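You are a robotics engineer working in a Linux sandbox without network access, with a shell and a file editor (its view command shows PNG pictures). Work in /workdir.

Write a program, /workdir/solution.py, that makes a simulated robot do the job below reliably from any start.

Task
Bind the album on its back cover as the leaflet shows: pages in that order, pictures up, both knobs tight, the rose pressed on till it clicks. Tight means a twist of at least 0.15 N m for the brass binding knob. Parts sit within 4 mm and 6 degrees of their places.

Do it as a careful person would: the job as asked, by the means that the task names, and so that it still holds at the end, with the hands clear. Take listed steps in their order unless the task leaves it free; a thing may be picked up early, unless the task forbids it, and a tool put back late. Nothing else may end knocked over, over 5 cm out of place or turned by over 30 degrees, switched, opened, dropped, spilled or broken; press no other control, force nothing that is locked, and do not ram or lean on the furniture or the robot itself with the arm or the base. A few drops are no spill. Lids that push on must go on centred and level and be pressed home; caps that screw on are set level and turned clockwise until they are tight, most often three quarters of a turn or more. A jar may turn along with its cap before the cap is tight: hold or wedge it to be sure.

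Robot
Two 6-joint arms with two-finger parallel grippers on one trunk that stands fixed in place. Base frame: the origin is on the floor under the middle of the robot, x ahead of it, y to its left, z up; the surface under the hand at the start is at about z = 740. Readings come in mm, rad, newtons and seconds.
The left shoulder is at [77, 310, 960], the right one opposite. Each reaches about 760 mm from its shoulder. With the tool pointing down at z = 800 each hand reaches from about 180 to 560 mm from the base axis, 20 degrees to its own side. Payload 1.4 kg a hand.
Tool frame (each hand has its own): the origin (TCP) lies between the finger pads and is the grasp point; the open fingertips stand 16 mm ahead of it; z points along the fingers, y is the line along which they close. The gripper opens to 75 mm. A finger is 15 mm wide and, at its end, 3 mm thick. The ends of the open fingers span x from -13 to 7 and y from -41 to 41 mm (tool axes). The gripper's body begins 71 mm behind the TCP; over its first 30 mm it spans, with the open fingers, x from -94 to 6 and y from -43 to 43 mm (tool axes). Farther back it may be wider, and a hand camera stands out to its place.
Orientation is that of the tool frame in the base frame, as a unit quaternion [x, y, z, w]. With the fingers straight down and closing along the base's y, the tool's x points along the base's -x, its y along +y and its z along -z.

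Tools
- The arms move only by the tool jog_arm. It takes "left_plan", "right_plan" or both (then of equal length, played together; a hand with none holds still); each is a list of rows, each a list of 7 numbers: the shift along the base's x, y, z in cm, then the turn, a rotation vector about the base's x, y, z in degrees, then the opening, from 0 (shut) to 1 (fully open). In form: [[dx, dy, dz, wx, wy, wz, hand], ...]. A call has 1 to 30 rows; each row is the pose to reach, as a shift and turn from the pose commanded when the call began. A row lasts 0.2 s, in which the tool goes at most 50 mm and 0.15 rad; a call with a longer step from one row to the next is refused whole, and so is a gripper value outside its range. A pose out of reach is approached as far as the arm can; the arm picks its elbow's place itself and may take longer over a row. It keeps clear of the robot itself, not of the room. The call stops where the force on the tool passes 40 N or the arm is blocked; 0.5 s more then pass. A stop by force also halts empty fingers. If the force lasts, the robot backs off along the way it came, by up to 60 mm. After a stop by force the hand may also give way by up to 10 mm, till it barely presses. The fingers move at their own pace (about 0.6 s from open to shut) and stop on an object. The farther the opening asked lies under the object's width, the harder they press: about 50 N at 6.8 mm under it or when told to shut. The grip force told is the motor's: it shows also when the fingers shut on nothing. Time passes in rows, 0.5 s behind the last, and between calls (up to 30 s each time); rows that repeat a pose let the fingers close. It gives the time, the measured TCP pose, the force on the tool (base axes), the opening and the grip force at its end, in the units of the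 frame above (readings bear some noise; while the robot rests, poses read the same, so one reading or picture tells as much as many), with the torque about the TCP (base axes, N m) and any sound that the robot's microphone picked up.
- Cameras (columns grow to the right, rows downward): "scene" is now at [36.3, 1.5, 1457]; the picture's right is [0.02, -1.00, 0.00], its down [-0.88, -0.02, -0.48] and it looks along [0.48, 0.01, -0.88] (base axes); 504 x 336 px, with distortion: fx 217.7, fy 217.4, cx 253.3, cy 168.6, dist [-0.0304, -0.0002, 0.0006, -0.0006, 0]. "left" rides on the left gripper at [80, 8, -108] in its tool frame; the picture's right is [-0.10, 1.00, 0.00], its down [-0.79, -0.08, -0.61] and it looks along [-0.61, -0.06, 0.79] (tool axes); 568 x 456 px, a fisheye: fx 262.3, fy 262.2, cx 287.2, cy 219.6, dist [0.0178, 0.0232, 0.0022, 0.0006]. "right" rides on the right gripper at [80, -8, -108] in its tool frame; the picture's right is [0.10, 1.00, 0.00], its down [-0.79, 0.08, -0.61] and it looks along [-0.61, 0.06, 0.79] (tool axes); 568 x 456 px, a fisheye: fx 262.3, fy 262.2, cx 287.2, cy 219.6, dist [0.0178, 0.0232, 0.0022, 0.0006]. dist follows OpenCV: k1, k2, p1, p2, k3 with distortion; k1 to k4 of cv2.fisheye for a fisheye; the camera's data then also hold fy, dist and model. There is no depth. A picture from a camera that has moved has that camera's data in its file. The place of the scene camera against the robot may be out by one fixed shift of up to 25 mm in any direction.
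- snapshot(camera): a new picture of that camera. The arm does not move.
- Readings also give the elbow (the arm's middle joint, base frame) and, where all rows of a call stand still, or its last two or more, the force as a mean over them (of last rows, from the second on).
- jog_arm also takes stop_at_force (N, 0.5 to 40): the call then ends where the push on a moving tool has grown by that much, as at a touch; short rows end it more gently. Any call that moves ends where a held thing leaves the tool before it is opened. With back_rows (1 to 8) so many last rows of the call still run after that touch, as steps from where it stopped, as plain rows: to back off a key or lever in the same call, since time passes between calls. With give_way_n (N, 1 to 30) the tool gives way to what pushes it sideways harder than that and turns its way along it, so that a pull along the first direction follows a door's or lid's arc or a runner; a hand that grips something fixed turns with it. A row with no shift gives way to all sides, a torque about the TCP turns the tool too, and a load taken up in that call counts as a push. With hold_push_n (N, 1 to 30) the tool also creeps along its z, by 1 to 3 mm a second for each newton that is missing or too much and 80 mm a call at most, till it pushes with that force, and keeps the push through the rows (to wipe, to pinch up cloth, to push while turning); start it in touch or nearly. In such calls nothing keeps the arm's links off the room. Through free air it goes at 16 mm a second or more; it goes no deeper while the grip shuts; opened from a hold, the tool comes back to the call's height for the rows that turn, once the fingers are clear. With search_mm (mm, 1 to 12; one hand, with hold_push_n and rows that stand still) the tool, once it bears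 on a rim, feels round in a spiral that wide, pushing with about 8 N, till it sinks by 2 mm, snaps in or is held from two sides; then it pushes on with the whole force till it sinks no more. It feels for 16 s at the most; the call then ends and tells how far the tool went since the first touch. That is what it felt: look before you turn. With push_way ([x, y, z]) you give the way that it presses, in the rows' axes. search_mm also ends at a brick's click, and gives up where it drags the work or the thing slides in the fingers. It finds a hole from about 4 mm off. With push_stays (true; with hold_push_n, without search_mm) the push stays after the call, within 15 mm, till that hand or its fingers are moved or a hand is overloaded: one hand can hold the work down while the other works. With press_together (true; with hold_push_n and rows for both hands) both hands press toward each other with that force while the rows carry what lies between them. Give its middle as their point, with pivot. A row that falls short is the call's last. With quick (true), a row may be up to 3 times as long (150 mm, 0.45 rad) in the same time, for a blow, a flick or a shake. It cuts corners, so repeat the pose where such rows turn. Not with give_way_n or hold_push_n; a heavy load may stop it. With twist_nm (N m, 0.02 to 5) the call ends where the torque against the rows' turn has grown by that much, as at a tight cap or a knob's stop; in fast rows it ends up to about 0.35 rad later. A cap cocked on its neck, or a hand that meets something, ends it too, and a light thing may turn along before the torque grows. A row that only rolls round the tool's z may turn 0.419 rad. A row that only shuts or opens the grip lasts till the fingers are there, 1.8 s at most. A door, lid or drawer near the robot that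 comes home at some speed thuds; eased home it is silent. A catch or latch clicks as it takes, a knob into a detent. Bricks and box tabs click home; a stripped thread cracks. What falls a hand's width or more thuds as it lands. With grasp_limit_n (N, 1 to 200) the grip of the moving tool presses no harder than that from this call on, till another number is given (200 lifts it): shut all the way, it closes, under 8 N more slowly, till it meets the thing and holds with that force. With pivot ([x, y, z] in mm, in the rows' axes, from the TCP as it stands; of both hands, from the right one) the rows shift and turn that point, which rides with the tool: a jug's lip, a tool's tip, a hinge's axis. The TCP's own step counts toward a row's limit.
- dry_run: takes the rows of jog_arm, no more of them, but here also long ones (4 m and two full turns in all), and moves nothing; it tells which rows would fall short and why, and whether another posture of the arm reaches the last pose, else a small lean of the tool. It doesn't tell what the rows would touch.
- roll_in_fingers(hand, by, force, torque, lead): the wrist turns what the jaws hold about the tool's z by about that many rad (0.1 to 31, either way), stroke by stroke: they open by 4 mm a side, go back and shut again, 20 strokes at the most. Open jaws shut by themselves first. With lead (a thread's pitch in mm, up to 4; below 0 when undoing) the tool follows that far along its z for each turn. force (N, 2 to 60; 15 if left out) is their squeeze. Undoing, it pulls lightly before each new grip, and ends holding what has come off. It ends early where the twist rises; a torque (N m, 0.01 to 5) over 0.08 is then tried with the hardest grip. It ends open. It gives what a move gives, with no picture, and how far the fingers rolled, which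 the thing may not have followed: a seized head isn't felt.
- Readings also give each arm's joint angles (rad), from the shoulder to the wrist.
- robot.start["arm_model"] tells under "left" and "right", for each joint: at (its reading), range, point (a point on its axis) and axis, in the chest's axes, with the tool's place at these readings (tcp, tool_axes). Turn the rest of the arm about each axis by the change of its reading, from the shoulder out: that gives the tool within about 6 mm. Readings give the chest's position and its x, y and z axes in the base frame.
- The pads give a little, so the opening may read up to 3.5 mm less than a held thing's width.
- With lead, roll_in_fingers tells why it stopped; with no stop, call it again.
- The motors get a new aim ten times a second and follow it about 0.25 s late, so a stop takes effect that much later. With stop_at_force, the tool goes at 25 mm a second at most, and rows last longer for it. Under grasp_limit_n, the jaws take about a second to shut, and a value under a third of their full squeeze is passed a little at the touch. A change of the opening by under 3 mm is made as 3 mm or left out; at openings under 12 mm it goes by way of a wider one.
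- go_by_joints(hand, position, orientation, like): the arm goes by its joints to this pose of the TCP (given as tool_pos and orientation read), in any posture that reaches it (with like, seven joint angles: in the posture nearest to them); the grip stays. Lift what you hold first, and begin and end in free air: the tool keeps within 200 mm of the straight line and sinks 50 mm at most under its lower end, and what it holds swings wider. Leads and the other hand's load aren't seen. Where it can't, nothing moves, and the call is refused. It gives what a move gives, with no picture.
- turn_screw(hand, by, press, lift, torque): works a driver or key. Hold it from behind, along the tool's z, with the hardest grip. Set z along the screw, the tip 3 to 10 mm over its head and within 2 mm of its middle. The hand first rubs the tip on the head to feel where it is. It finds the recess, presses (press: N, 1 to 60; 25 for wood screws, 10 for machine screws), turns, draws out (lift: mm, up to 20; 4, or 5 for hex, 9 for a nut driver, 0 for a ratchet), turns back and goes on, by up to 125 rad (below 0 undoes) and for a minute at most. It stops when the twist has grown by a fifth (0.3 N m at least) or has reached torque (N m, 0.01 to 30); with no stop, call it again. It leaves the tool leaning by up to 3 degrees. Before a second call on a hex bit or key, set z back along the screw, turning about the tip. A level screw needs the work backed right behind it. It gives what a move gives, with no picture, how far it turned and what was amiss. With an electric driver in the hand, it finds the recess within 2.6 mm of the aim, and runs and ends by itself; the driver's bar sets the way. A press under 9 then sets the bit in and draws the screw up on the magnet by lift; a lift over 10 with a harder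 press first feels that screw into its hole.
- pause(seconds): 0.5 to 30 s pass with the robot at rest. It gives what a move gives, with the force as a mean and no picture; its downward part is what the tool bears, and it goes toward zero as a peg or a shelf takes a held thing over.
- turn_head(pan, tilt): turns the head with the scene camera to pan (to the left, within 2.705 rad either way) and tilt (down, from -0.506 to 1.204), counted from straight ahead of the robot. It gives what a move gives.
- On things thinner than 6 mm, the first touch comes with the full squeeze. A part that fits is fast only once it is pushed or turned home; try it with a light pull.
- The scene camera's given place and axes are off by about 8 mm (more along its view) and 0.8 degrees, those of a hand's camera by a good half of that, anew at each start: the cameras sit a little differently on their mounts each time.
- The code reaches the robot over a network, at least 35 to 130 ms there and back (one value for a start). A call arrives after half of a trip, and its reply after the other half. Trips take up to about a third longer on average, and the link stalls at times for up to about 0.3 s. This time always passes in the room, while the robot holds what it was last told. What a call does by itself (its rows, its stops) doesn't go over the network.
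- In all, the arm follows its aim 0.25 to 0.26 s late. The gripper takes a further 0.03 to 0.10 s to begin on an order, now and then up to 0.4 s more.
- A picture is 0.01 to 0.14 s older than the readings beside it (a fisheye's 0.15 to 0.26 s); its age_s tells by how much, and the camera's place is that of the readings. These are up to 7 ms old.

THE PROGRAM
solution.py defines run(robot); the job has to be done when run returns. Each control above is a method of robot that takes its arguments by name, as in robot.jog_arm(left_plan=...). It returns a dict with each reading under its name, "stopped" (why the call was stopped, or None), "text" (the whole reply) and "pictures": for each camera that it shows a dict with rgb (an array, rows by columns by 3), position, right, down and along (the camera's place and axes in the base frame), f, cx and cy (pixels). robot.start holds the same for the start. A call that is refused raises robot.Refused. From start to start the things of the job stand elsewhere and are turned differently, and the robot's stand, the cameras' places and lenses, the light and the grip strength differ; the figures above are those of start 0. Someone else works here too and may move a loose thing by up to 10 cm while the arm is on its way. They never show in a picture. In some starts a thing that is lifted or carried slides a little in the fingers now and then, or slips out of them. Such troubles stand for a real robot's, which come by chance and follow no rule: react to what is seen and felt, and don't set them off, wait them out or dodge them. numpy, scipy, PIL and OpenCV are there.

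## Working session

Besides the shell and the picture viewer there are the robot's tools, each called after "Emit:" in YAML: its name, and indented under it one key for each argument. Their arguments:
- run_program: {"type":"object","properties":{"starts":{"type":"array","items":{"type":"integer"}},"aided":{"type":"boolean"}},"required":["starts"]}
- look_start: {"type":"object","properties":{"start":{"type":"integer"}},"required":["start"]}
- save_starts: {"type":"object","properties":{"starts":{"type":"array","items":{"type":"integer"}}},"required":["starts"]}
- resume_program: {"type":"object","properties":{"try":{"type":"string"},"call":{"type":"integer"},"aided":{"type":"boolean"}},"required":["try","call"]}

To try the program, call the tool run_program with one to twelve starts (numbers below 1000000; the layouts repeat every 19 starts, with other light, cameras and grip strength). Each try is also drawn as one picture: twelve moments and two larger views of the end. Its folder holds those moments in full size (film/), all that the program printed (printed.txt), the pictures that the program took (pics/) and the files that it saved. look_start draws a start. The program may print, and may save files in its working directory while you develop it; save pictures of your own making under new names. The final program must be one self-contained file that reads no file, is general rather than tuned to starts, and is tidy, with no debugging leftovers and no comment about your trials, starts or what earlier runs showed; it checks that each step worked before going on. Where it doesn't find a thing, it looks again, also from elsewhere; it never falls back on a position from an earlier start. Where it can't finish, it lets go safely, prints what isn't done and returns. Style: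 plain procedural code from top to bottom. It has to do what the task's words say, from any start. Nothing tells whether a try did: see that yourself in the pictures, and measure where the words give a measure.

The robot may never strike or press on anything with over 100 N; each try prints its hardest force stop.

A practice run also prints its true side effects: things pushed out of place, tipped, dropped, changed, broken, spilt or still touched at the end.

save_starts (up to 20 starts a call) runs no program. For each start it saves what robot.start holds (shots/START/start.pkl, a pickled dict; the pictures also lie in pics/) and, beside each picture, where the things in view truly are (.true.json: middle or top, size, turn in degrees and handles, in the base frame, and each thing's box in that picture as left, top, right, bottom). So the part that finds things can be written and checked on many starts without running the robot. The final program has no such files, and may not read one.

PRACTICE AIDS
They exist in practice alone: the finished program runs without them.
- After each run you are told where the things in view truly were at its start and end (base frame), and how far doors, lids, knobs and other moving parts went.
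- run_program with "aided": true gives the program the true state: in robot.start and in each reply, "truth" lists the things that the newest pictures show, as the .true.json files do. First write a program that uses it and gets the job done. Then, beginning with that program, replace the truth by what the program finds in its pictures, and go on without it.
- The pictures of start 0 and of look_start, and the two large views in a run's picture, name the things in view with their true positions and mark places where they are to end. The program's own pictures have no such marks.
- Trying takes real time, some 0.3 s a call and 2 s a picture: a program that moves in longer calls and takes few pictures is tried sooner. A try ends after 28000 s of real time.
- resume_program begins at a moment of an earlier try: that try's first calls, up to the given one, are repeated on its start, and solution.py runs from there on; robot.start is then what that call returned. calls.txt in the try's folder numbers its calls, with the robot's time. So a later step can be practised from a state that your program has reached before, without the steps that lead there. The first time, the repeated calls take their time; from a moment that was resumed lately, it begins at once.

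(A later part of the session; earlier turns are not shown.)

```bash
cd /workdir && cat src/e_parts.py
```

```text
# ---------------------------------------------------------------- the parts and where they stand

def box_distance(points, half):
    """Level distance from a rectangle about the origin; negative inside."""
    d = np.abs(points[..., :2]) - half
    return length(np.maximum(d, 0)) + np.minimum(d.max(-1), 0)


def off_board(points):
    return box_distance(np.asarray(points)[..., :2] - world["board"], BOARD_HALF)


def is_page(kind):
    return "half" in PARTS[kind]


def blocks_of(thing):
    """Rounded upright boxes that enclose a thing: pose, half sizes, corner radius, height."""
    part, T = PARTS[thing["kind"]], thing["pose"]
    if is_page(thing["kind"]):
        return [(T, part["half"], 0, part["slab"]), (T @ pose([*PLAQUE_AT, 0]), PLAQUE_HALF, 0, part["height"])]
    return [(T, np.zeros(2), part["radius"], part["height"])]


def album_blocks():
    blocks = [(pose([*world["jig"], BOARD_Z]), JIG_HALF, 0, COVER_SLAB)]
    blocks += [(world["album"] @ pose([*hole, 0]), np.zeros(2), COLLAR_RADIUS + 1, POST_TOP) for hole in HOLES]
    return blocks + [block for thing in world["placed"] for block in blocks_of(thing)]


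def clearance(points, blocks, margin=0.0):
    """How far each point stays from the nearest block, when the blocks are widened by margin."""
    least = np.full(points.shape[:-1], 100.0)
    for T, half, radius, height in blocks:
        local = apply(inverse(T), points)
        least = np.minimum(least, np.maximum(box_distance(local, half) - radius - margin, local[..., 2] - height))
    return least


def hide_blocks(pic, blocks):
    """The free pixels of a picture that these blocks don't cover."""
    free = pic["free"].astype(np.uint8)
    ways = np.exp(1j * np.linspace(0, 2 * np.pi, 24, endpoint=False))
    ways = np.stack([ways.real, ways.imag], 1)
    for T, half, radius, height in blocks:
        rim = ways / np.abs(ways).max(1, keepdims=True) * half + ways * radius
        pixels = project(pic, apply(T, [[*p, z] for p in rim for z in (0, height)]))
        cv2.fillConvexPoly(free, cv2.convexHull(np.round(pixels).astype(np.int32)), 0)
    return free > 0


def ground_height(points, thing):
    """The height of whatever lies under these points, but for the thing itself."""
    heights = np.where(off_board(points) < 0, BOARD_Z, TABLE_Z)
    others = [other for other in world["loose"] + world["placed"] if other is not thing and other["kind"] != thing["kind"]]
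    blocks = [(world["album"], COVER_HALF, 0, COVER_SLAB)] + [block for other in others for block in blocks_of(other)]
    for T, half, radius, height in blocks:
        if length(T[:2, 3] - points.reshape(-1, 3)[0, :2]) < length(half) + radius + np.ptp(points[..., 0]) + np.ptp(points[..., 1]):
            under = box_distance((points - T[:3, 3]) @ T[:3, :3], half) < radius
            heights = np.where(under, np.maximum(heights, np.round(T[2, 3] + height, 1)), heights)
    return heights


def axis_pose(middle, axis, kind, yaw=0.0):
    """The pose of a part with its middle and its axis as given."""
    turn = np.cross(UP, axis)
    turn *= np.arccos(min(axis[2], 1)) / max(length(turn), 1e-9)
    return nudge(pose(middle, yaw), np.r_[0, 0, 0, turn]) @ pose(-UP * PARTS[kind]["height"] / 2)


def rest_pose(kind, place):
    """How a round part lies with its middle over place: on the board, on the table, or leaning on the board's edge."""
    radius, middle = PARTS[kind]["radius"], PARTS[kind]["height"] / 2
    over = off_board(place)
    if not 0 < over < radius:
        return pose([*place, BOARD_Z if over <= 0 else TABLE_Z])
    away = np.r_[[off_board(place + 0.01 * d) - over for d in np.eye(2)], 0]
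    away /= length(away)
    leans = np.radians(np.arange(10, 60))
    step = radius * np.sin(leans) + (over - middle * np.sin(leans)) * np.tan(leans)
    lean = leans[np.abs(step - BOARD_Z + TABLE_Z).argmin()]
    foot = np.r_[place, TABLE_Z + radius * np.sin(lean)] - away * middle * np.sin(lean)
    return nudge(pose(foot), np.r_[0, 0, 0, lean * np.cross(UP, away)])


def middle_of(thing):
    return apply(thing["pose"], UP * PARTS[thing["kind"]]["height"] / 2)


# ---------------------------------------------------------------- finding parts in a view from above

def top_view(pics, low, high):
    """The pictures laid flat and blended, with the board as neutral grey. "sight" is low where the view is slanted."""
    points = plane_points(low, high, BOARD_Z + 8, 1.0)
    colour, weights, sight = 0, 1e-12, 0
    for pic in pics:
        pixels = project(pic, points)
        ways = pic["pose"][:3, 3] - points
        steep = ways[..., 2] / length(ways) * (sample(hide_blocks(pic, album_blocks()).astype(np.float32), pixels) > 0.99)
        weight = np.where(steep > 0.5, (steep * 200 / length(ways)) ** 8, 0)
        balance = np.exp(-np.array([pic["tint"][0], 0, pic["tint"][1]]))
        colour = colour + sample(pic["colour"], pixels) * balance * weight[..., None]
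        weights, sight = weights + weight, np.maximum(sight, steep)
    colour = (colour / weights[..., None]).astype(np.float32)
    sight = sight * (points[..., 0] > world["board"][0] - BOARD_HALF[0] - 25)
    return dict(points=points, colour=colour, tint=tint_of(blur(colour, 0.8)), sight=sight, seen=sight > 0.5)


def ring_mean(image, inner, outer, sector=None):
    """Around each pixel the mean over a ring, or over one sixth of it."""
    x, y = np.mgrid[-int(outer):int(outer) + 1, -int(outer):int(outer) + 1]
    kernel = (np.hypot(x, y) >= inner) & (np.hypot(x, y) <= outer)
    if sector is not None:
        kernel &= np.arctan2(y, x) % (2 * np.pi) // (np.pi / 3) == sector
    return cv2.filter2D(image.astype(np.float32), -1, (kernel / kernel.sum()).astype(np.float32))


def within(tint, low, high):
    return np.all((tint > low) & (tint < high), -1)


def find_page(view, kind):
    """The best match of a rectangle of the page's colour with the plaque left out, and its score."""
    part = PARTS[kind]
    like = length(view["tint"] - part["tint"]) < 0.45 * length(np.array(part["tint"]))
    evidence = cv2.blur((np.where(like, 1.0, -1.0) * view["seen"]).astype(np.float32), (3, 3))[::3, ::3]
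    evidence = cv2.copyMakeBorder(evidence, 38, 38, 38, 38, cv2.BORDER_CONSTANT, value=0)
    raster = plane_points([-114, -114], [115, 115], 0, 3.0)
    best = -1, None
    for yaw in range(0, 360, 4) if (like & view["seen"]).sum() > 4000 else ():
        local = apply(pose([0, 0, 0], -yaw), raster)
        outside = box_distance(local, part["half"])
        inside = np.minimum(-outside, box_distance(local[..., :2] - PLAQUE_AT, PLAQUE_HALF))
        template = np.tanh(inside / 3) * np.clip((15 - outside) / 6, 0, 1)
        score = cv2.matchTemplate(evidence, (template / np.abs(template).sum()).astype(np.float32), cv2.TM_CCORR)
        i, j = np.unravel_index(score.argmax(), score.shape)
        if score[i, j] > best[0]:
            best = score[i, j], pose([*view["points"][3 * i, 3 * j, :2], BOARD_Z], yaw)
    return best


def round_part_scores(view, pages):
    """For each round part a map of how well it fits at each place; above 0.55 counts as found."""
    tint, points = view["tint"], view["points"]
    seen = view["seen"] & (clearance(points * [1, 1, 0], pages) > 2)
    light = np.log(view["colour"][..., 0] + 10)
    label = box_distance(points[..., :2] - world["board"] - LABEL_AT, LABEL_HALF) < 6
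    wood = within(tint, [0.15, -0.55], [0.5, -0.12])
    brass = within(tint, [0.05, -3.0], [0.8, -0.65]) & seen
    petals = within(tint, [0.05, -0.3], [0.2, 0.08]) & (np.hypot(*np.gradient(blur(light, 0.8))) > 0.018) & seen & ~label
    ground = within(tint, [-0.15, -0.25], [0.05, 0.12]) | within(tint, [0.17, -3.0], [0.8, -0.15]) | label | ~seen
    hole = ring_mean(light, 0, 2)
    ring = [np.minimum(ring_mean(wood, 5, 7.5, k), (ring_mean(light, 5, 7.5, k) - hole) / 0.5) for k in range(6)]
    rose = [0.95 * ring_mean(petals, 0, 13)] + [1.0 * ring_mean(ground, 27, 35, k) for k in range(6)]
    scores = dict(ring=np.min(ring, 0), knob=ring_mean(brass, 0, 11) - 0.7 * ring_mean(brass, 17, 22), rose=np.min(rose, 0))
    return {kind: score * (ring_mean(seen, 0, 8) > 0.99) for kind, score in scores.items()}


def parts_left(kind):
    return PARTS[kind]["count"] - sum(thing["kind"] == kind for thing in world["placed"])


def notice_parts(pics, middle, reach):
    """Bring the list of loose parts up to date with these pictures, around middle."""
    view = top_view(pics, middle - reach, middle + reach)

    def keep(kind, found):
        for old in [thing for thing in world["loose"] if thing["kind"] == kind]:
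            world["loose"].remove(old)
            index = np.round(middle_of(old)[:2] - middle + reach).astype(int)
            patch = view["sight"][max(0, index[0] - 12):max(0, index[0] + 12), max(0, index[1] - 12):max(0, index[1] + 12)]
            in_view = patch.shape == (24, 24) and patch.min() > 0.72 and not is_page(kind)
            if not in_view and all(length(middle_of(old) - middle_of(new)) > 18 for new in found):
                found.append(old)
        world["loose"] += found[:parts_left(kind)]

    for kind in filter(is_page, PARTS):
        score, T = find_page(view, kind) if parts_left(kind) else (0, None)
        trace("page", kind, score, level=2)
        keep(kind, [dict(kind=kind, pose=T)] if score > 0.45 else [])
    pages = [blocks_of(thing)[0] for thing in world["loose"] if is_page(thing["kind"])]
    for kind, score in round_part_scores(view, pages).items():
        found = []
        while score.max() > 0.55 and len(found) < parts_left(kind):
            peak = view["points"][np.unravel_index(score.argmax(), score.shape)]
            near = length(view["points"] - peak) < 1.7 * PARTS[kind]["radius"]
            place = view["points"][near & (score > 0.85 * score.max())].mean(0)[:2]
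            found.append(dict(kind=kind, pose=rest_pose(kind, place), score=score.max()))
            score[near] = 0
        trace(kind, [round(float(f["score"]), 2) for f in found], "rest", score.max(), level=2)
        keep(kind, found)


# ---------------------------------------------------------------- measuring a pose from outlines

def box_outline(eye, middle, half, low, high, share=0.9):
    """The outline of an upright box as seen from eye: rows of point, outward direction and tangent."""
    rows = []
    for axis in (0, 1):
        for sign in (-1, 1):
            out, along = sign * np.eye(3)[axis], np.eye(3)[1 - axis]
            z = low if (eye[axis] - middle[axis]) * sign > half[axis] else high
            rows += [[np.r_[middle, z] + out * half[axis] + along * s, out, along]
                     for s in np.linspace(-share, share, int(half[1 - axis] / 3.5)) * half[1 - axis]]
    return np.array(rows)


def round_outline(eye, middle, radius, low, high, count):
    angles = np.linspace(0, 2 * np.pi, count, endpoint=False)
    out = np.stack([np.cos(angles), np.sin(angles), np.zeros(count)], 1)
    points = np.r_[middle, 0] + radius * out
    points[:, 2] = np.where(np.sum(out * (eye - points), 1) > 0, low, high)
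    return np.stack([points, out, np.cross(UP, out)], 1)


def post_outline(eye, middle, low):
    side = np.cross(UP, eye - np.r_[middle, 0])
    side /= length(side)
    heights = np.r_[np.arange(COLLAR_Z - 6, low, -3.0), np.linspace(COLLAR_Z + 0.5, POST_TOP - 0.5, 6)]
    radii = np.interp(heights, [COLLAR_Z - 1, COLLAR_Z, POST_TOP], [SHAFT_RADIUS, COLLAR_RADIUS, TIP_RADIUS])
    rows = [[np.r_[middle, z] + s * side * radius, s * side, UP] for s in (-1, 1) for z, radius in zip(heights, radii)]
    tip = round_outline(eye, middle, TIP_RADIUS, -1, POST_TOP, 16)
    return np.concatenate([rows, tip[tip[:, 0, 2] > 0]])


def outline_of(kind, eye):
    part, origin = PARTS[kind], np.zeros(2)
    if is_page(kind):
        rows = [box_outline(eye, origin, part["half"], 0, part["slab"]),
                box_outline(eye, PLAQUE_AT, PLAQUE_HALF, part["slab"], part["plaque"])]
        rows += [round_outline(eye, hole, part["hole"], part["slab"], part["slab"], 12) for hole in HOLES]
    elif kind == "ring":
        rows = [round_outline(eye, origin, *part["rim"], 40), round_outline(eye, origin, *part["bore"], 20)]
    else:
        rows = [round_outline(eye, origin, *part["rim"], 48)]
    return np.concatenate(rows)


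def visible_outline(pic, T, kind):
    """Points, pixels and normals of the outline that a part at T would show. The album counts as a kind too."""
    eye = apply(inverse(T), pic["pose"][:3, 3])
    if kind == "album":
        edge = box_outline(eye, np.zeros(2), COVER_HALF, 0, COVER_SLAB, 0.55)
        bare = hide_blocks(pic, [block for thing in world["placed"] for block in blocks_of(thing)])
        rows = [edge[sample(bare.astype(np.float32), project(pic, apply(T, edge[None, :, 0])))[0] > 0.99]]
        top = max([thing["pose"][2, 3] + 8 - BOARD_Z for thing in world["placed"]] + [COVER_SLAB + 8])
        rows = np.concatenate(rows + [post_outline(eye, hole, top) for hole in HOLES])
    else:
        rows = outline_of(kind, eye)
    points = apply(T, rows[:, 0])
    pixels, normals = outline_pixels(pic, points, rows[:, 1] @ T[:3, :3].T, rows[:, 2] @ T[:3, :3].T)
    seen = sample(pic["free"].astype(np.float32), pixels[None])[0] > 0.99
    return points[seen], pixels[seen], normals[seen]


def outline_contrast(pics, T, kind):
    steps = [0.0] * 10
    for pic in pics:
        _, pixels, normals = visible_outline(pic, T, kind)
        if len(pixels):
            inner, outer = sample(pic["edges"], np.array([pixels - 1.2 * normals, pixels + 1.2 * normals]))
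            steps += list(np.minimum(length(outer - inner), 2.5))
    return np.mean(steps)


def fit_pose(pics, T, kind, doubt, reaches):
    """Move a pose onto the edges in the pictures. doubt is how far it may be off, in mm and degrees.

    Returns the pose and the share of its outline that lies on an edge.
    """
    first, prior = T, np.diag(np.r_[doubt[:3], np.radians(doubt[3:])] ** -2.0)
    for reach in reaches:
        rows = [np.zeros((0, 8))]
        for pic in pics:
            points, pixels, normals = visible_outline(pic, T, kind)
            if len(points):
                offsets, heights = find_edges(pic["edges"], pixels, normals, reach)
                slope = np.stack([np.sum((project(pic, points + d) - pixels) * normals, 1) for d in np.eye(3) / 100], 1) * 100
                rows.append(np.c_[slope, np.cross(points - T[:3, 3], slope), offsets, heights])
        rows = np.vstack(rows)
        if len(rows) < 12:
            return first, 0.0
        weights = np.clip((rows[:, 7] - 0.25) / 0.6, 0, 1)
        T = nudge(T, robust_step(rows[:, :6], rows[:, 6], weights, prior, gap(T, first), max(0.7, reach / 4)))
    return T, np.mean((np.abs(rows[:, 6]) < 1.1) & (rows[:, 7] > 0.3))


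def rose_match(pic, middle, axes):
    """How well a rose with each of these axes fits the picture, as maps across the line of sight through middle."""
    way = middle - pic["pose"][:3, 3]
    way /= length(way)
    across = np.linalg.svd(way[None])[2][1:]
    pixels = project(pic, middle + plane_points([-44, -44], [44.1, 44.1], 0, 0.5)[..., :2] @ across)
    colour, free = sample(blur(pic["colour"], 0.8), pixels), sample(pic["free"].astype(np.float32), pixels)
    red, blue = (tint_of(colour) - pic["tint"]).transpose(2, 0, 1)
    petal = np.where(colour.min(-1) > 235, 1, np.clip(np.minimum(red - 0.045, 0.21 - red) / 0.03, -1, 1))
    green = np.where((red < -0.05) & (blue < -0.25), 3.0, -0.7)
    petal = np.where(green > 0, -1, petal)
    raster = plane_points([-24, -24], [24.1, 24.1], 0, 0.5)[..., :2]

    def patch(axis, z, radius, half_height):
        shape = across @ (radius ** 2 * np.eye(3) + (half_height ** 2 - radius ** 2) * np.outer(axis, axis)) @ across.T
        spots = raster - across @ axis * (z - PARTS["rose"]["height"] / 2)
        return np.clip(0.5 + (1 - np.sqrt(np.sum(spots @ np.linalg.inv(shape) * spots, -1))) * radius / 2.5, 0, 1)

    maps = []
    for axis in axes:
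        blossom, base = patch(axis, *BLOSSOM), patch(axis, *ROSE_BASE)
        maps.append(sum(cv2.matchTemplate(np.float32(image * free), np.float32(template / 3400), cv2.TM_CCORR)
                        for image, template in ((petal, blossom), (green, base * (1 - blossom)))))
    return across, maps


def measure_rose(pics, thing, reach):
    """The rose's pose and how well it fits. Several pictures also tell whether it stands or lies on its side."""
    middle, axes = middle_of(thing), [thing["pose"][:3, 2]]
    if len(pics) > 1:
        axes = [UP] + [np.array([np.cos(a), np.sin(a), 1]) / np.sqrt(2) for a in np.radians(np.arange(0, 360, 10))]
    places = plane_points(middle - reach, middle + reach + 0.1, 0, 0.5)
    matches = [rose_match(pic, middle, axes) for pic in pics]
    best = -1, None, None
    for k, axis in enumerate(axes):
        heights = middle[2:] if len(pics) == 1 else np.unique(ground_height(places, thing)) + (10 if k == 0 else 12)
        for z in heights:
            spots = places + z * UP
            score = np.mean([sample(maps[k], (40 + 2 * (spots - middle) @ across.T)[..., ::-1]) for across, maps in matches], 0)
            if score.max() > best[0]:
                best = score.max(), spots[score > score.max() - 0.01].mean(0), axis
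    return axis_pose(best[1], best[2], "rose"), best[0]


def measure_loose(pics, thing, reach):
    """Measure a part that lies within reach of where it is thought to be. Returns whether it is there."""
    kind, T = thing["kind"], thing["pose"]
    if is_page(kind):
        T, share = fit_pose(pics, T, kind, [5, 5, 5, 5, 5, 5], (2 * reach, reach, 3, 2, 2))
    elif kind == "rose":
        T, share = measure_rose(pics, thing, reach)
    else:
        places = plane_points([-reach] * 2, [reach + 0.1] * 2, 0, 1.0)[..., :2].reshape(-1, 2) + middle_of(thing)[:2]
        T = max((rest_pose(kind, place) for place in places), key=lambda T: outline_contrast(pics, T, kind))
        T, share = fit_pose(pics, T, kind, [1, 1, 0.02, 0.02, 0.02, 0.02], (2, 2, 2))
    trace("measured", kind, T[:3, 3], yaw_of(T), tilt_of(T), share, level=2)
    if share > 0.55:
        thing["pose"] = T
    return share > 0.55
```

```bash
cd /workdir && cat src/f_plan.py src/g_act.py src/z_main.py src/dev.py
```

```text
# ---------------------------------------------------------------- choosing a grip

def make_grips(kind):
    """Tool poses in the part's frame, by turn about its axis and by style (pitch and height)."""
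    part = PARTS[kind]
    spot = np.r_[PLAQUE_AT if is_page(kind) else [0, 0], part["grip_z"]]
    styles = []
    for pitch, lift in GRIP_STYLES:
        touch = np.clip(0.4 + pitch / 10, -2.6, 4.0)
        rise = ((6.9 if pitch > 0 else -6.1) - touch) * np.sin(np.radians(pitch))
        styles.append(hand_pose(UP * (rise + lift), 0, pitch) @ pose([-touch, 0, -16]))
    return np.array([pose(spot, turn) @ styles for turn in range(0, 360, 90 if is_page(kind) else 15)])


def grip_width(kind, grip):
    if is_page(kind):
        return 2 * np.abs(grip[..., :2, 1]) @ PLAQUE_HALF
    return np.full(grip.shape[:-2], 2 * PARTS[kind]["radius"])


def open_width(kind, grip):
    return np.minimum(grip_width(kind, grip) + PARTS[kind]["room"], OPENING)


def beyond_leaflet(points):
    """How far points lie behind the nearest place where the leaflet can stand: leaning back from the board's rear edge."""
    return points[..., 0] - world["board"][0] - BOARD_HALF[0] - LEAFLET_SLOPE * (points[..., 2] - TABLE_Z)


def pose_costs(arm, tools, openings, blocks):
    """How awkward each tool pose is, for the joints and for the things around; infinite where it is impossible."""
    typical = np.r_[arm["signs"][0] * np.radians(bearing_to(arm, tools[0, :3, 3])), 0.75, 1.0, 1.0, np.pi / 2, 0]
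    T = kinematics(arm, typical)[0]
    commands = nudge(T, -reading_error(arm, typical)) @ inverse(T) @ tools
    raised = commands.copy()
    raised[:, 2, 3] += np.maximum(TRAVEL_Z - tools[:, 2, 3], 0)
    q = np.array([solve_joints(arm, commands), solve_joints(arm, raised)])
    to_limit = np.minimum(q - arm["limits"][:, 0], arm["limits"][:, 1] - q).min((0, 2))
    elbow = q[..., 2].min(0)
    costs = np.full(len(tools), np.inf)
    able = (to_limit > 0.08) & (elbow > 0.55)
    tools, to_limit, elbow = tools[able], to_limit[able], elbow[able]
    fingers = FINGER_POINTS + np.sign(FINGER_POINTS) * [0, 0.5, 0] * openings[able, None, None]
    fingers, bulk = (points @ tools[:, :3, :3].transpose(0, 2, 1) + tools[:, None, :3, 3] for points in (fingers, BULK_POINTS))
    hand = np.concatenate([fingers, bulk], 1)
    room = clearance(fingers, blocks).min(1, initial=99)
    over_ground = (hand[..., 2] - np.where(off_board(hand) < 2, BOARD_Z, TABLE_Z)).min(1, initial=99)
    fine = (room > 1) & (over_ground > 0.8) & (clearance(bulk, blocks, 15).min(1, initial=99) > 6)
    fine &= (bulk[..., 2].min(1, initial=999) > BOARD_Z + 15) & (hand[..., 0].min(1, initial=999) > NEAREST_X)
    pitch = np.degrees(np.arcsin(-tools[:, 2, 0]))
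    cost = ((pitch - 5) / 22) ** 2 + (pitch < 0) + 25 * tools[:, 2, 1] ** 2
    cost += 8 * np.maximum(1 - elbow, 0) ** 2 + 10 * np.maximum(0.4 - to_limit, 0) ** 2 + np.maximum(9 - room, 0) ** 2 / 12
    cost += np.maximum(beyond_leaflet(hand).max(1, initial=-99) + 10, 0) / 8
    cost += np.maximum(hand[..., 1].max(1, initial=0) - world["board"][1] - BOARD_HALF[1] - 70, 0) / 8
    costs[able] = np.where(fine, cost, np.inf)
    return costs


def grip_costs(kind, T, blocks):
    """The cost of each grip on a part at T, by hand, turn and style."""
    grips = PARTS[kind]["grips"]
    near = [b for b in blocks if length(b[0][:2, 3] - T[:2, 3]) < length(b[1]) + b[2] + 200]
    tools, openings = (T @ grips).reshape(-1, 4, 4), open_width(kind, grips).ravel()
    costs = np.array([pose_costs(arm, tools, openings, near) for arm in arms.values()]).reshape(2, *grips.shape[:2])
    return costs + 0.03 * grip_width(kind, grips) * is_page(kind) + 0.7 * GRIP_STYLES[:, 1]


def best_pair(kind, takes, gives, goal):
    """The grip that best serves both to take a part and to set it at goal. A round part may arrive turned."""
    total = takes + (gives if is_page(kind) else gives.min(1, keepdims=True))
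    hand, turn, style = key = np.unravel_index(total.argmin(), total.shape)
    if not is_page(kind):
        goal = goal @ pose([0, 0, 0], 15.0 * (gives[hand, :, style].argmin() - turn))
    return dict(cost=total[key], key=key, arm=list(arms.values())[hand], grip=PARTS[kind]["grips"][turn, style], goal=goal)


def free_spots(thing, blocks):
    """Poses on the bare board where a part can be set down."""
    kind = thing["kind"]
    places = plane_points(world["board"] - BOARD_HALF + 30, world["board"] + BOARD_HALF, BOARD_Z, 12).reshape(-1, 3)
    handy = (world["jig"] - [80, 0] + thing["pose"][:2, 3]) / 2
    places = places[np.argsort(length(places[:, :2] - handy))]
    if is_page(kind):
        half = PARTS[kind]["half"]
        cover, margin, yaws = plane_points(-half, half + 1, 0, half / [4, 6]).reshape(-1, 3), 8, range(0, 360, 15)
    else:
        cover, margin, yaws = np.zeros((1, 3)), PARTS[kind]["radius"] + 25, [0]
    places = places[clearance(places * [1, 1, 0], blocks) > margin + np.abs(cover).max(0)[0]]
    spots = []
    for yaw in yaws:
        points = places[:, None] + apply(pose([0, 0, 0], yaw), cover)
        free = places[(clearance(points * [1, 1, 0], blocks).min(1) > margin) & (off_board(points).max(1) < 5 - margin)]
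        for _ in range(6 if is_page(kind) else 40):
            if len(free):
                spots.append(pose(free[0], yaw))
                free = free[length(free - free[0]) > 35]
    return spots


def grip_frame(thing):
    """The frame that grips are laid out in. A leaning round part is gripped as if it stood straighter."""
    T, part = thing["pose"], PARTS[thing["kind"]]
    if is_page(thing["kind"]) or tilt_of(T) < 5:
        return T
    back = np.cross(T[:3, 2], UP)
    back *= np.radians(min(tilt_of(T), part["rights_from"])) / length(back)
    return nudge(T @ pose(UP * part["height"] / 2), np.r_[0, 0, 0, back]) @ pose(-UP * part["height"] / 2)


def plan_move(thing, target, liked=None):
    """How to take a part and where to bring it: to its target, or first to a spot where it can be gripped anew."""
    kind, T = thing["kind"], grip_frame(thing)
    blocks = album_blocks() + [b for other in world["loose"] if other is not thing for b in blocks_of(other)]
    takes = grip_costs(kind, T, blocks)
    takes[:, np.abs((T @ PARTS[kind]["grips"])[:, 0, :3, 1] @ thing["pose"][:3, 2]) > 0.1] = np.inf
    if liked is not None:
        takes[liked] -= 1.5
    for hand, turn, _ in thing.get("failed", ()):
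        takes[hand, turn] += 5
    gives = grip_costs(kind, nudge(target, 5 * UP), album_blocks())
    best = dict(best_pair(kind, takes, gives, target), relay=False)
    if T is not thing["pose"]:
        best["cost"] = np.inf
    if best["cost"] > takes.min() + RELAY_COST + 3:
        for spot in free_spots(thing, blocks):
            there = grip_costs(kind, spot, blocks)
            plan = dict(best_pair(kind, takes, there, spot), relay=True)
            onward = best_pair(kind, there, gives, target)["cost"]
            plan["cost"] += RELAY_COST + min(onward, 40 + length(spot[:2, 3] - target[:2, 3]) / 10)
            best = min(best, plan, key=lambda option: option["cost"])
    return best if np.isfinite(best["cost"]) else None


# ---------------------------------------------------------------- taking and setting down

def remove(things, thing):
    things[:] = [other for other in things if other is not thing]


def look_at_load(robot, arm):
    """Look, and measure how the held part sits in the fingers. Returns the picture, or None if the part isn't seen."""
    pic, thing = look(robot, arm), arm["load"]
    T = pic["tool"] @ thing["in_hand"]
    doubt = [3, 3, 1, 3, 3, 3] if is_page(thing["kind"]) else [2, 2, 0.1, 0.5, 0.5, 0.01]
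    T, share = fit_pose([pic], T, thing["kind"], doubt, (5, 3, 2, 2))
    trace("load", thing["kind"], gap(inverse(pic["tool"]) @ T, thing["in_hand"]) * [1, 1, 1, 57.3, 57.3, 57.3], share, pic["score"], level=3)
    if share < 0.35:
        return None
    thing.update(pose=T, seen_in_hand=inverse(pic["tool"]) @ T)
    return pic


def fetch(robot, thing, plan, target):
    """Go over a part, measure it and lift it. Returns the plan it is held by, or None."""
    kind = thing["kind"]
    for _ in range(3):
        arm, key = plan["arm"], plan["key"]
        tool = grip_frame(thing) @ plan["grip"]
        thing["failed"] = thing.get("failed", []) + [key]
        if not travel(robot, arm, nudge(tool, 40 * UP), open_width(kind, plan["grip"])):
            return None
        pic = look(robot, arm)
        if not measure_loose([pic], thing, 4):
            notice_parts([pic], middle_of(thing)[:2], np.array([200, 200]))
            return None
        thing["failed"].pop()
        plan = plan_move(thing, target, key)
        if plan is None:
            return None
        if plan["key"] == key:
            break
    else:
        return None
    tool = grip_frame(thing) @ plan["grip"]
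    command = command_for(arm, nudge(tool, 6 * UP - LAG))
    come_down(robot, arm, command, [0, 0, 16])
    pic = look(robot, arm)
    measure_loose([pic], thing, 2)
    tool = grip_frame(thing) @ plan["grip"]
    miss = gap(nudge(tool, 6 * UP), pic["tool"])
    trace("grip miss", miss * [1, 1, 1, 57.3, 57.3, 57.3], arm["force"], level=2)
    slide(robot, arm, miss - np.r_[6 * UP, 0, 0, 0])
    trace("at grip", gap(true_tool(arm), tool) * [1, 1, 1, 57.3, 57.3, 57.3], arm["force"], level=2)
    set_fingers(robot, arm, 0)
    pic = look(robot, arm)
    trace("shut", gap(pic["tool"], tool) * [1, 1, 1, 57.3, 57.3, 57.3], arm["force"], arm["width"], level=2)
    if abs(arm["width"] - grip_width(kind, plan["grip"]) + 1.5) > 4:
        thing["failed"].append(key)
        set_fingers(robot, arm, open_width(kind, plan["grip"]))
        slide(robot, arm, 40 * UP)
        return None
    T = fit_pose([pic], thing["pose"], kind, [2, 2, 0.02, 0.02, 0.02, 3], (5, 3, 2, 2))[0]
    thing["in_hand"] = inverse(pic["tool"]) @ T
    arm["load"] = thing
    remove(world["loose"], thing)
    slide(robot, arm, 20 * UP)
    look_at_load(robot, arm)
    return plan


def let_go(robot, arm, plan):
    thing, arm["load"] = arm["load"], None
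    set_fingers(robot, arm, open_width(thing["kind"], plan["grip"]))
    slide(robot, arm, 45 * UP)
    return thing


def put_down(robot, arm, plan):
    thing = arm["load"]
    tool = plan["goal"] @ inverse(thing["in_hand"])
    travel(robot, arm, nudge(tool, 25 * UP))
    look_at_load(robot, arm)
    come_down(robot, arm, command_for(arm, nudge(tool, -LAG)), [0, 0, 16])
    let_go(robot, arm, plan)
    thing.update(pose=plan["goal"], failed=[])
    world["loose"].append(thing)


def line_up(robot, arm, goal, points, tolerance):
    """Bring the held part down to the pose goal, till these points of it are within tolerance."""
    thing = arm["load"]
    if not travel(robot, arm, nudge(goal @ inverse(thing["in_hand"]), 18 * UP)) or not look_at_load(robot, arm):
        return False
    command = command_for(arm, nudge(goal @ inverse(thing["seen_in_hand"]), -LAG))
    for count in range(8):
        come_down(robot, arm, command, apply(thing["in_hand"], points.mean(0)))
        pic = look_at_load(robot, arm)
        if not pic:
            return False
        miss = apply(goal, points) - apply(thing["pose"], points)
        trace("miss", miss.ravel(), tilt_of(thing["pose"]), arm["force"], level=2)
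        if length(miss[:, :2]).max() < tolerance + 0.1 * count and miss[:, 2].max() < 2.5 and tilt_of(thing["pose"]) < 1.5:
            break
        command = nudge(command, gap(goal @ inverse(thing["seen_in_hand"]), pic["tool"]) / (1.2 + count / 2))
    return True


def holes_of(kind):
    return np.c_[HOLES, [0, 0]] if is_page(kind) else np.zeros((1, 3))


def peck_past_collar(robot, arm, goal):
    """Ease the held part over the tips and collars. Where it catches, lift it and try where the posts now seem to be."""
    thing = arm["load"]
    holes, bore = holes_of(thing["kind"]), PARTS[thing["kind"]]["hole"]
    middle = apply(goal, holes).mean(0)
    offsets = plane_points([-4, -4], [4.1, 4.1], 0, 0.2)[..., :2]
    belief = np.exp(-0.5 * (length(offsets) / 0.7) ** 2)
    command = nudge(arm["command"], UP * (BOARD_Z - apply(thing["pose"], holes)[:, 2].mean()))
    level, caught = POST_TOP, False
    for _ in range(30):
        rows = [nudge(command, UP * (level + rise)) for rise in (8.5, 8.5, 2, -4.5)]
        send(robot, arm, fill_rows(arm["command"], rows if caught else rows[-1:]))
        if not look_at_load(robot, arm):
            return False
        now = apply(thing["pose"], holes)
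        height, miss = now[:, 2].max() - BOARD_Z, (now.mean(0) - middle)[:2]
        trace("peck", level, height, miss, wrap(yaw_of(thing["pose"]) - yaw_of(goal)), tilt_of(thing["pose"]), arm["force"], level=2)
        if height < COLLAR_Z - 2:
            return True
        caught = height > level - 2
        level = POST_TOP if height > POST_TOP - 2 else COLLAR_Z
        on_tip = 0.5 + 0.48 * np.tanh((length(offsets - miss) - bore + TIP_RADIUS) / 0.4)
        on_collar = 0.5 + 0.4 * np.tanh((length(offsets - miss) - bore + COLLAR_RADIUS) / 0.4)
        belief = belief * (on_tip if level == POST_TOP else (1 - on_tip) * (on_collar if caught else 1))
        if caught:
            aim = offsets[np.unravel_index(blur(belief, 2).argmax(), belief.shape)]
            turn = np.radians(wrap(yaw_of(goal) - yaw_of(thing["pose"]))) * UP * is_page(thing["kind"])
            shift = np.r_[aim - miss, 0] + np.cross(turn, command[:3, 3] - middle)
            command = nudge(command, 0.7 * np.r_[shift, turn])
    return False


def thread_on(robot, arm, plan):
    """Slip the held page or ring over its posts and lower it onto the stack."""
    thing, goal = arm["load"], plan["goal"]
    kind = thing["kind"]
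    over = nudge(goal, UP * (BOARD_Z + POST_TOP + 3 - goal[2, 3]))
    if not line_up(robot, arm, over, holes_of(kind), 0.8) or not peck_past_collar(robot, arm, goal):
        return False
    slide(robot, arm, UP * (goal[2, 3] - 0.5 - thing["pose"][2, 3]))
    look_at_load(robot, arm)
    trace("down", (apply(thing["pose"], holes_of(kind)) - apply(goal, holes_of(kind))).ravel(), tilt_of(thing["pose"]), arm["force"], level=2)
    let_go(robot, arm, plan)
    pic = look(robot, arm)
    T, share = fit_pose([pic], goal, kind, [2, 2, 2, 2, 2, 2] if is_page(kind) else [2, 2, .02, .02, .02, .02], (4, 3, 2, 2))
    trace("placed", kind, gap(T, goal) * [1, 1, 1, 57.3, 57.3, 57.3], share)
    thing["pose"] = goal
    world["placed"].append(thing)
    measure_album([pic])
    return True


def measure_album(pics):
    T, share = fit_pose(pics, world["album"], "album", [1, 1, 0.02, 0.02, 0.02, 0.6], (4, 3, 2, 2))
    trace("album", T[:2, 3] - world["jig"], yaw_of(T), share, level=2)
    if share > 0.5:
        world["album"] = T


# ---------------------------------------------------------------- the job

def steps():
    z = COVER_SLAB
    for page in ("red page", "teal page", "yellow page"):
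        yield page, [0, 0, z]
        z += PARTS[page]["slab"]
        for hole in HOLES:
            yield "ring", [*hole, z]
        z += PARTS["ring"]["height"]
    yield "front cover", [0, 0, z]


def do_step(robot, kind, place):
    for _ in range(5):
        target = world["album"] @ pose(place)
        options = [(plan_move(thing, target), thing) for thing in world["loose"] if thing["kind"] == kind]
        options = [option for option in options if option[0]]
        if not options:
            return False
        plan, thing = min(options, key=lambda option: option[0]["cost"])
        trace("STEP", kind, plan["arm"]["hand"], GRIP_STYLES[plan["key"][2]], plan["cost"], plan["relay"], thing["pose"][:3, 3])
        plan = fetch(robot, thing, plan, target)
        if plan is None:
            continue
        if plan["relay"]:
            put_down(robot, plan["arm"], plan)
        else:
            return thread_on(robot, plan["arm"], plan)
    return False


def run(robot):
    for kind in PARTS:
        PARTS[kind]["grips"] = make_grips(kind)
    for hand in SIDE:
        set_up_arm(robot.start, hand)
    for arm in arms.values():
        park(robot, arm)
    if not find_back_cover(robot):
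        return
    pics = []
    for arm in arms.values():
        pics += calibrate(robot, arm)
        world.setdefault("album", pose([*world["jig"], BOARD_Z]))
        pics += survey(robot, arm)
    measure_album([pic for pic in pics if pic["located"]])
    notice_parts(pics, world["board"], np.array([280, 560]))
    trace([t["kind"] for t in world["loose"]])
    for kind, place in steps():
        if not do_step(robot, kind, place):
            print("failed at", kind)
            return
    for arm in arms.values():
        park(robot, arm)
# ---- development only
import pickle, time
np.set_printoptions(precision=2, suppress=True, linewidth=220)
LOG = []
LAST = {}
VERBOSE = 0
TRACE = []
def trace(*a, level=1):
    a = ['[%d %.0fs]' % (len(LOG), LAST.get('t', 0)), *[round(float(x), 2) if isinstance(x, (float, np.floating)) else x for x in a]]
    TRACE.append(' '.join(map(str, a)))
    if level <= VERBOSE: print(*a, flush=True)
class Logged:
    def __init__(self, robot):
        self.r = robot; self.start = robot.start; self.Refused = robot.Refused; LAST.update(robot.start)
    def __getattr__(self, name):
        def call(**k):
            try: r = getattr(self.r, name)(**k)
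            except self.r.Refused as e:
                LOG.append((name, k, 'refused ' + str(e))); trace('REFUSED', name, e); raise
            LOG.append((name, k, r)); LAST.update(r)
            if r.get('stopped'): trace('STOPPED', r['stopped'][:90], level=0 if 'left the' in r['stopped'] else 1)
            for ln in r['text'].split('\n'):
                if name != 'dry_run' and any(w in ln for w in ('out of reach', 'sound', 'heard', 'micro')): trace('TEXT', ln[:200])
            return r
        return call
def truth(name):
    return [t for t in LAST.get('truth', []) if name in t['name']]
_run = run
def run(robot):
    t0 = time.process_time()
    try: _run(Logged(robot))
    finally:
        trace('cpu', time.process_time() - t0)
        if not getattr(robot, 'is_replay', False) is True: 
            pickle.dump((robot.start, LOG), open('log.pkl', 'wb')); open('trace.txt', 'w').write('\n'.join(TRACE) + '\n')
def resume(robot, name):
    a, w = pickle.load(open(f'/workdir/dev/state_{name}.pkl', 'rb')); arms.update(a); world.update(w)
    for kind in PARTS: PARTS[kind]["grips"] = make_grips(kind)
    note_readings(robot.start)
D6 = np.array([1, 1, 1, 57.3, 57.3, 57.3])
def tk(name, near):
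    ts = truth(name)
    if not ts: return None
    t = min(ts, key=lambda t: length(np.array(t['centre']) - near))
    return np.array(t['centre']), t['yaw'], t['tilt']
```

```bash
cd /workdir; cat lst2.py; python3 lst2.py | cut -c1-260 | head -60
```

```text
import json,glob
for s in range(19):
    th={}
    for c in ['scene','left','right']:
        for t in json.load(open(f'shots/{s}/pics/000_{c}.true.json'))['things']:
            th[(t['name'],tuple(t['centre']))]=t
    out=[]
    for k in sorted(th):
        t=th[k]; n=t['name'].split()
        nm={'album leaflet':'leaf','album project board':'mat','back cover':'back','brass binding knob':'K','wooden spacer ring':'r','white cover rose':'rose'}.get(t['name'],n[0])
        c=t['centre']
        o=f"{nm}({c[0]:.0f},{c[1]:.0f}"
        if nm not in('K','r','rose'): o+=f",y{t['yaw']:.0f}"
        if t['tilt']: o+=f",T{t['tilt']},z{t['foot_top_z'][0]:.0f}-{t['foot_top_z'][1]:.0f}"
        elif t['foot_top_z'][0]!=748 and nm not in('leaf','mat'): o+=f",z{t['foot_top_z'][0]:.0f}"
        out.append(o+')')
    print(s,' '.join(out))
0 leaf(712,6,y-81) mat(405,0,y-90) back(450,0,y-90) K(366,337) K(461,128) purple(343,-303,y180) red(378,-162,y-2) teal(345,220,y-90) rose(566,-268) r(299,-16) r(309,115) r(318,345) r(418,111) r(526,177) r(543,111) yellow(583,377,y39,T5,z740-765)
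1 leaf(706,-49,y-88) mat(405,0,y-90) back(450,0,y-90) K(490,402) K(539,96) purple(338,-273,y76) red(495,-220,y-90) teal(345,220,y-90) rose(508,-393) r(306,-131) r(309,101) r(360,-95) r(366,-39) r(396,326) r(549,-44) yellow(495,220,y-90)
2 leaf(732,-103,y-92) mat(455,0,y-90) back(500,0,y-90) K(440,404) K(598,93) purple(396,-249,y-91) red(545,-220,y-90) teal(395,220,y-90) rose(557,-419) r(341,-70) r(376,119) r(396,-141) r(425,-363) r(429,339) r(453,114) yellow(602,407,y-97)
3 mat(455,0,y-90) back(500,0,y-90) K(511,376) K(588,351) purple(401,-294,y-96) red(545,-220,y-90) teal(396,307,y-97) rose(558,-353) r(323,73) r(333,-177) r(351,-86) r(398,62) r(419,-81) r(596,-37) yellow(545,220,y-90)
4 mat(455,0,y-90) back(500,0,y-90) K(534,418) K(564,147) purple(395,-220,y-90) red(558,-178,y-90) teal(395,220,y-90) rose(392,-364) r(329,-39) r(341,106) r(347,10) r(422,107) r(446,-104) r(480,-227) yellow(635,317,y77,T6,z740-765)
5 leaf(642,102,y-89) mat(355,100,y-90) back(400,100,y-90) K(438,527,T27,z738-764) K(524,503) purple(280,-94,y-87) red(492,-206,y-95) teal(295,320,y-90) rose(468,-335,T45,z729-775) r(245,56) r(252,192) r(311,80) r(380,-63) r(381,-279) r(479,203) yellow(445,320,
6 leaf(726,-32,y-90) mat(455,50,y-90) back(500,50,y-90) K(513,415) K(621,406) purple(432,-359,y-40) red(545,-170,y-90) teal(395,270,y-90) rose(592,-279) r(352,-121) r(382,72) r(401,-204) r(402,142) r(430,-138) r(594,149) yellow(545,270,y-90)
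7 leaf(653,146,y-96) mat(355,150,y-90) back(400,150,y-90) K(473,538) K(531,579,T22,z739-761) purple(295,-70,y-90) red(507,-173,y92) teal(295,370,y-90) rose(411,-244) r(224,146) r(245,263) r(262,63) r(298,186) r(300,246) r(480,208) yellow(445,370,y-90)
8 leaf(664,185,y-97) mat(355,150,y-90) back(400,150,y-90) K(445,547) K(499,549) purple(295,-70,y-90) red(445,-70,y-90) teal(295,370,y-90) rose(399,-284,z740) r(263,209) r(281,48) r(295,259) r(299,144) r(338,485) r(427,263) yellow(445,370,y-90)
9 leaf(720,91,y-96) mat(405,50,y-90) back(450,50,y-90) K(403,166) K(475,162) purple(335,-254,y92) red(574,-269,y-89) teal(345,270,y-90) rose(535,-112) r(307,4) r(340,-60) r(342,58) r(442,402) r(461,-75) r(535,45) yellow(483,281,y77)
10 leaf(706,69,y-95) mat(405,100,y-90) back(450,100,y-90) K(464,438) K(589,362,z740) purple(345,-120,y-90) red(495,-120,y-90) teal(345,320,y-90) rose(499,-314) r(309,10) r(363,475) r(367,76) r(377,207) r(391,-10) r(497,-6) yellow(495,320,y-90)
11 mat(455,150,y-90) back(500,150,y-90) K(406,551) K(487,553) purple(395,-70,y-90) red(545,-70,y-90) teal(395,370,y-90) rose(408,-200) r(335,125) r(349,222) r(367,35) r(394,249) r(434,257) r(496,35) yellow(545,370,y-90)
12 leaf(701,109,y-97) mat(405,200,y-90) back(450,200,y-90) K(342,554) K(581,462,T30,z738-765) purple(342,14,y95) red(495,-20,y-90) teal(345,420,y-90) rose(518,-188) r(291,189) r(303,-102) r(310,309) r(332,201) r(507,86) r(545,267) yellow(495,420,y-90)
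13 leaf(700,109,y-85) mat(405,100,y-90) back(450,100,y-90) K(400,451) K(633,371,z740) purple(356,-129,y86) red(566,-284,y92) teal(348,340,y91) rose(414,-252) r(305,57) r(339,188) r(344,144) r(349,89) r(395,-17) r(542,104) yellow(495,320,y-90)
14 leaf(658,11,y-88) mat(355,50,y-90) back(400,50,y-90) K(279,152) K(498,427) purple(295,-170,y-90) red(445,-170,y-90) teal(303,296,y-107) rose(410,-344) r(286,12) r(302,-52) r(310,94) r(323,156) r(358,154) r(495,1) yellow(445,270,y-90)
15 mat(505,50,y-90) back(550,50,y-90) K(417,143) K(508,163) purple(445,-211,y-74) red(595,-170,y-90) teal(433,339,y-75) rose(591,-336) r(388,-58) r(411,225) r(424,78) r(465,53) r(548,180) r(649,115) yellow(643,371,y12)
16 leaf(690,118,y-86) mat(405,100,y-90) back(450,100,y-90) K(300,287) K(383,245) purple(347,-204,y-77) red(495,-120,y-90) teal(329,396,y83) rose(463,-332,z740) r(273,82) r(274,8) r(278,-57) r(325,-13) r(328,190) r(354,57) yellow(495,320,y-90)
17 leaf(655,57,y-95) mat(355,50,y-90) back(400,50,y-90) K(300,389) K(319,468) purple(295,-170,y-90) red(513,-305,y57) teal(295,270,y-90) rose(351,-340) r(224,-59) r(269,163) r(346,163) r(395,-151) r(447,161) r(471,-56) yellow(445,270,y-90)
18 mat(405,0,y-90) back(450,0,y-90) K(530,384) K(539,340) purple(352,-269,y104) red(551,-283,y178) teal(345,220,y-90) rose(529,-435,T45,z729-775) r(294,119) r(309,-107) r(345,320) r(407,108) r(445,118) r(446,-113) yellow(495,220,y-90)
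```

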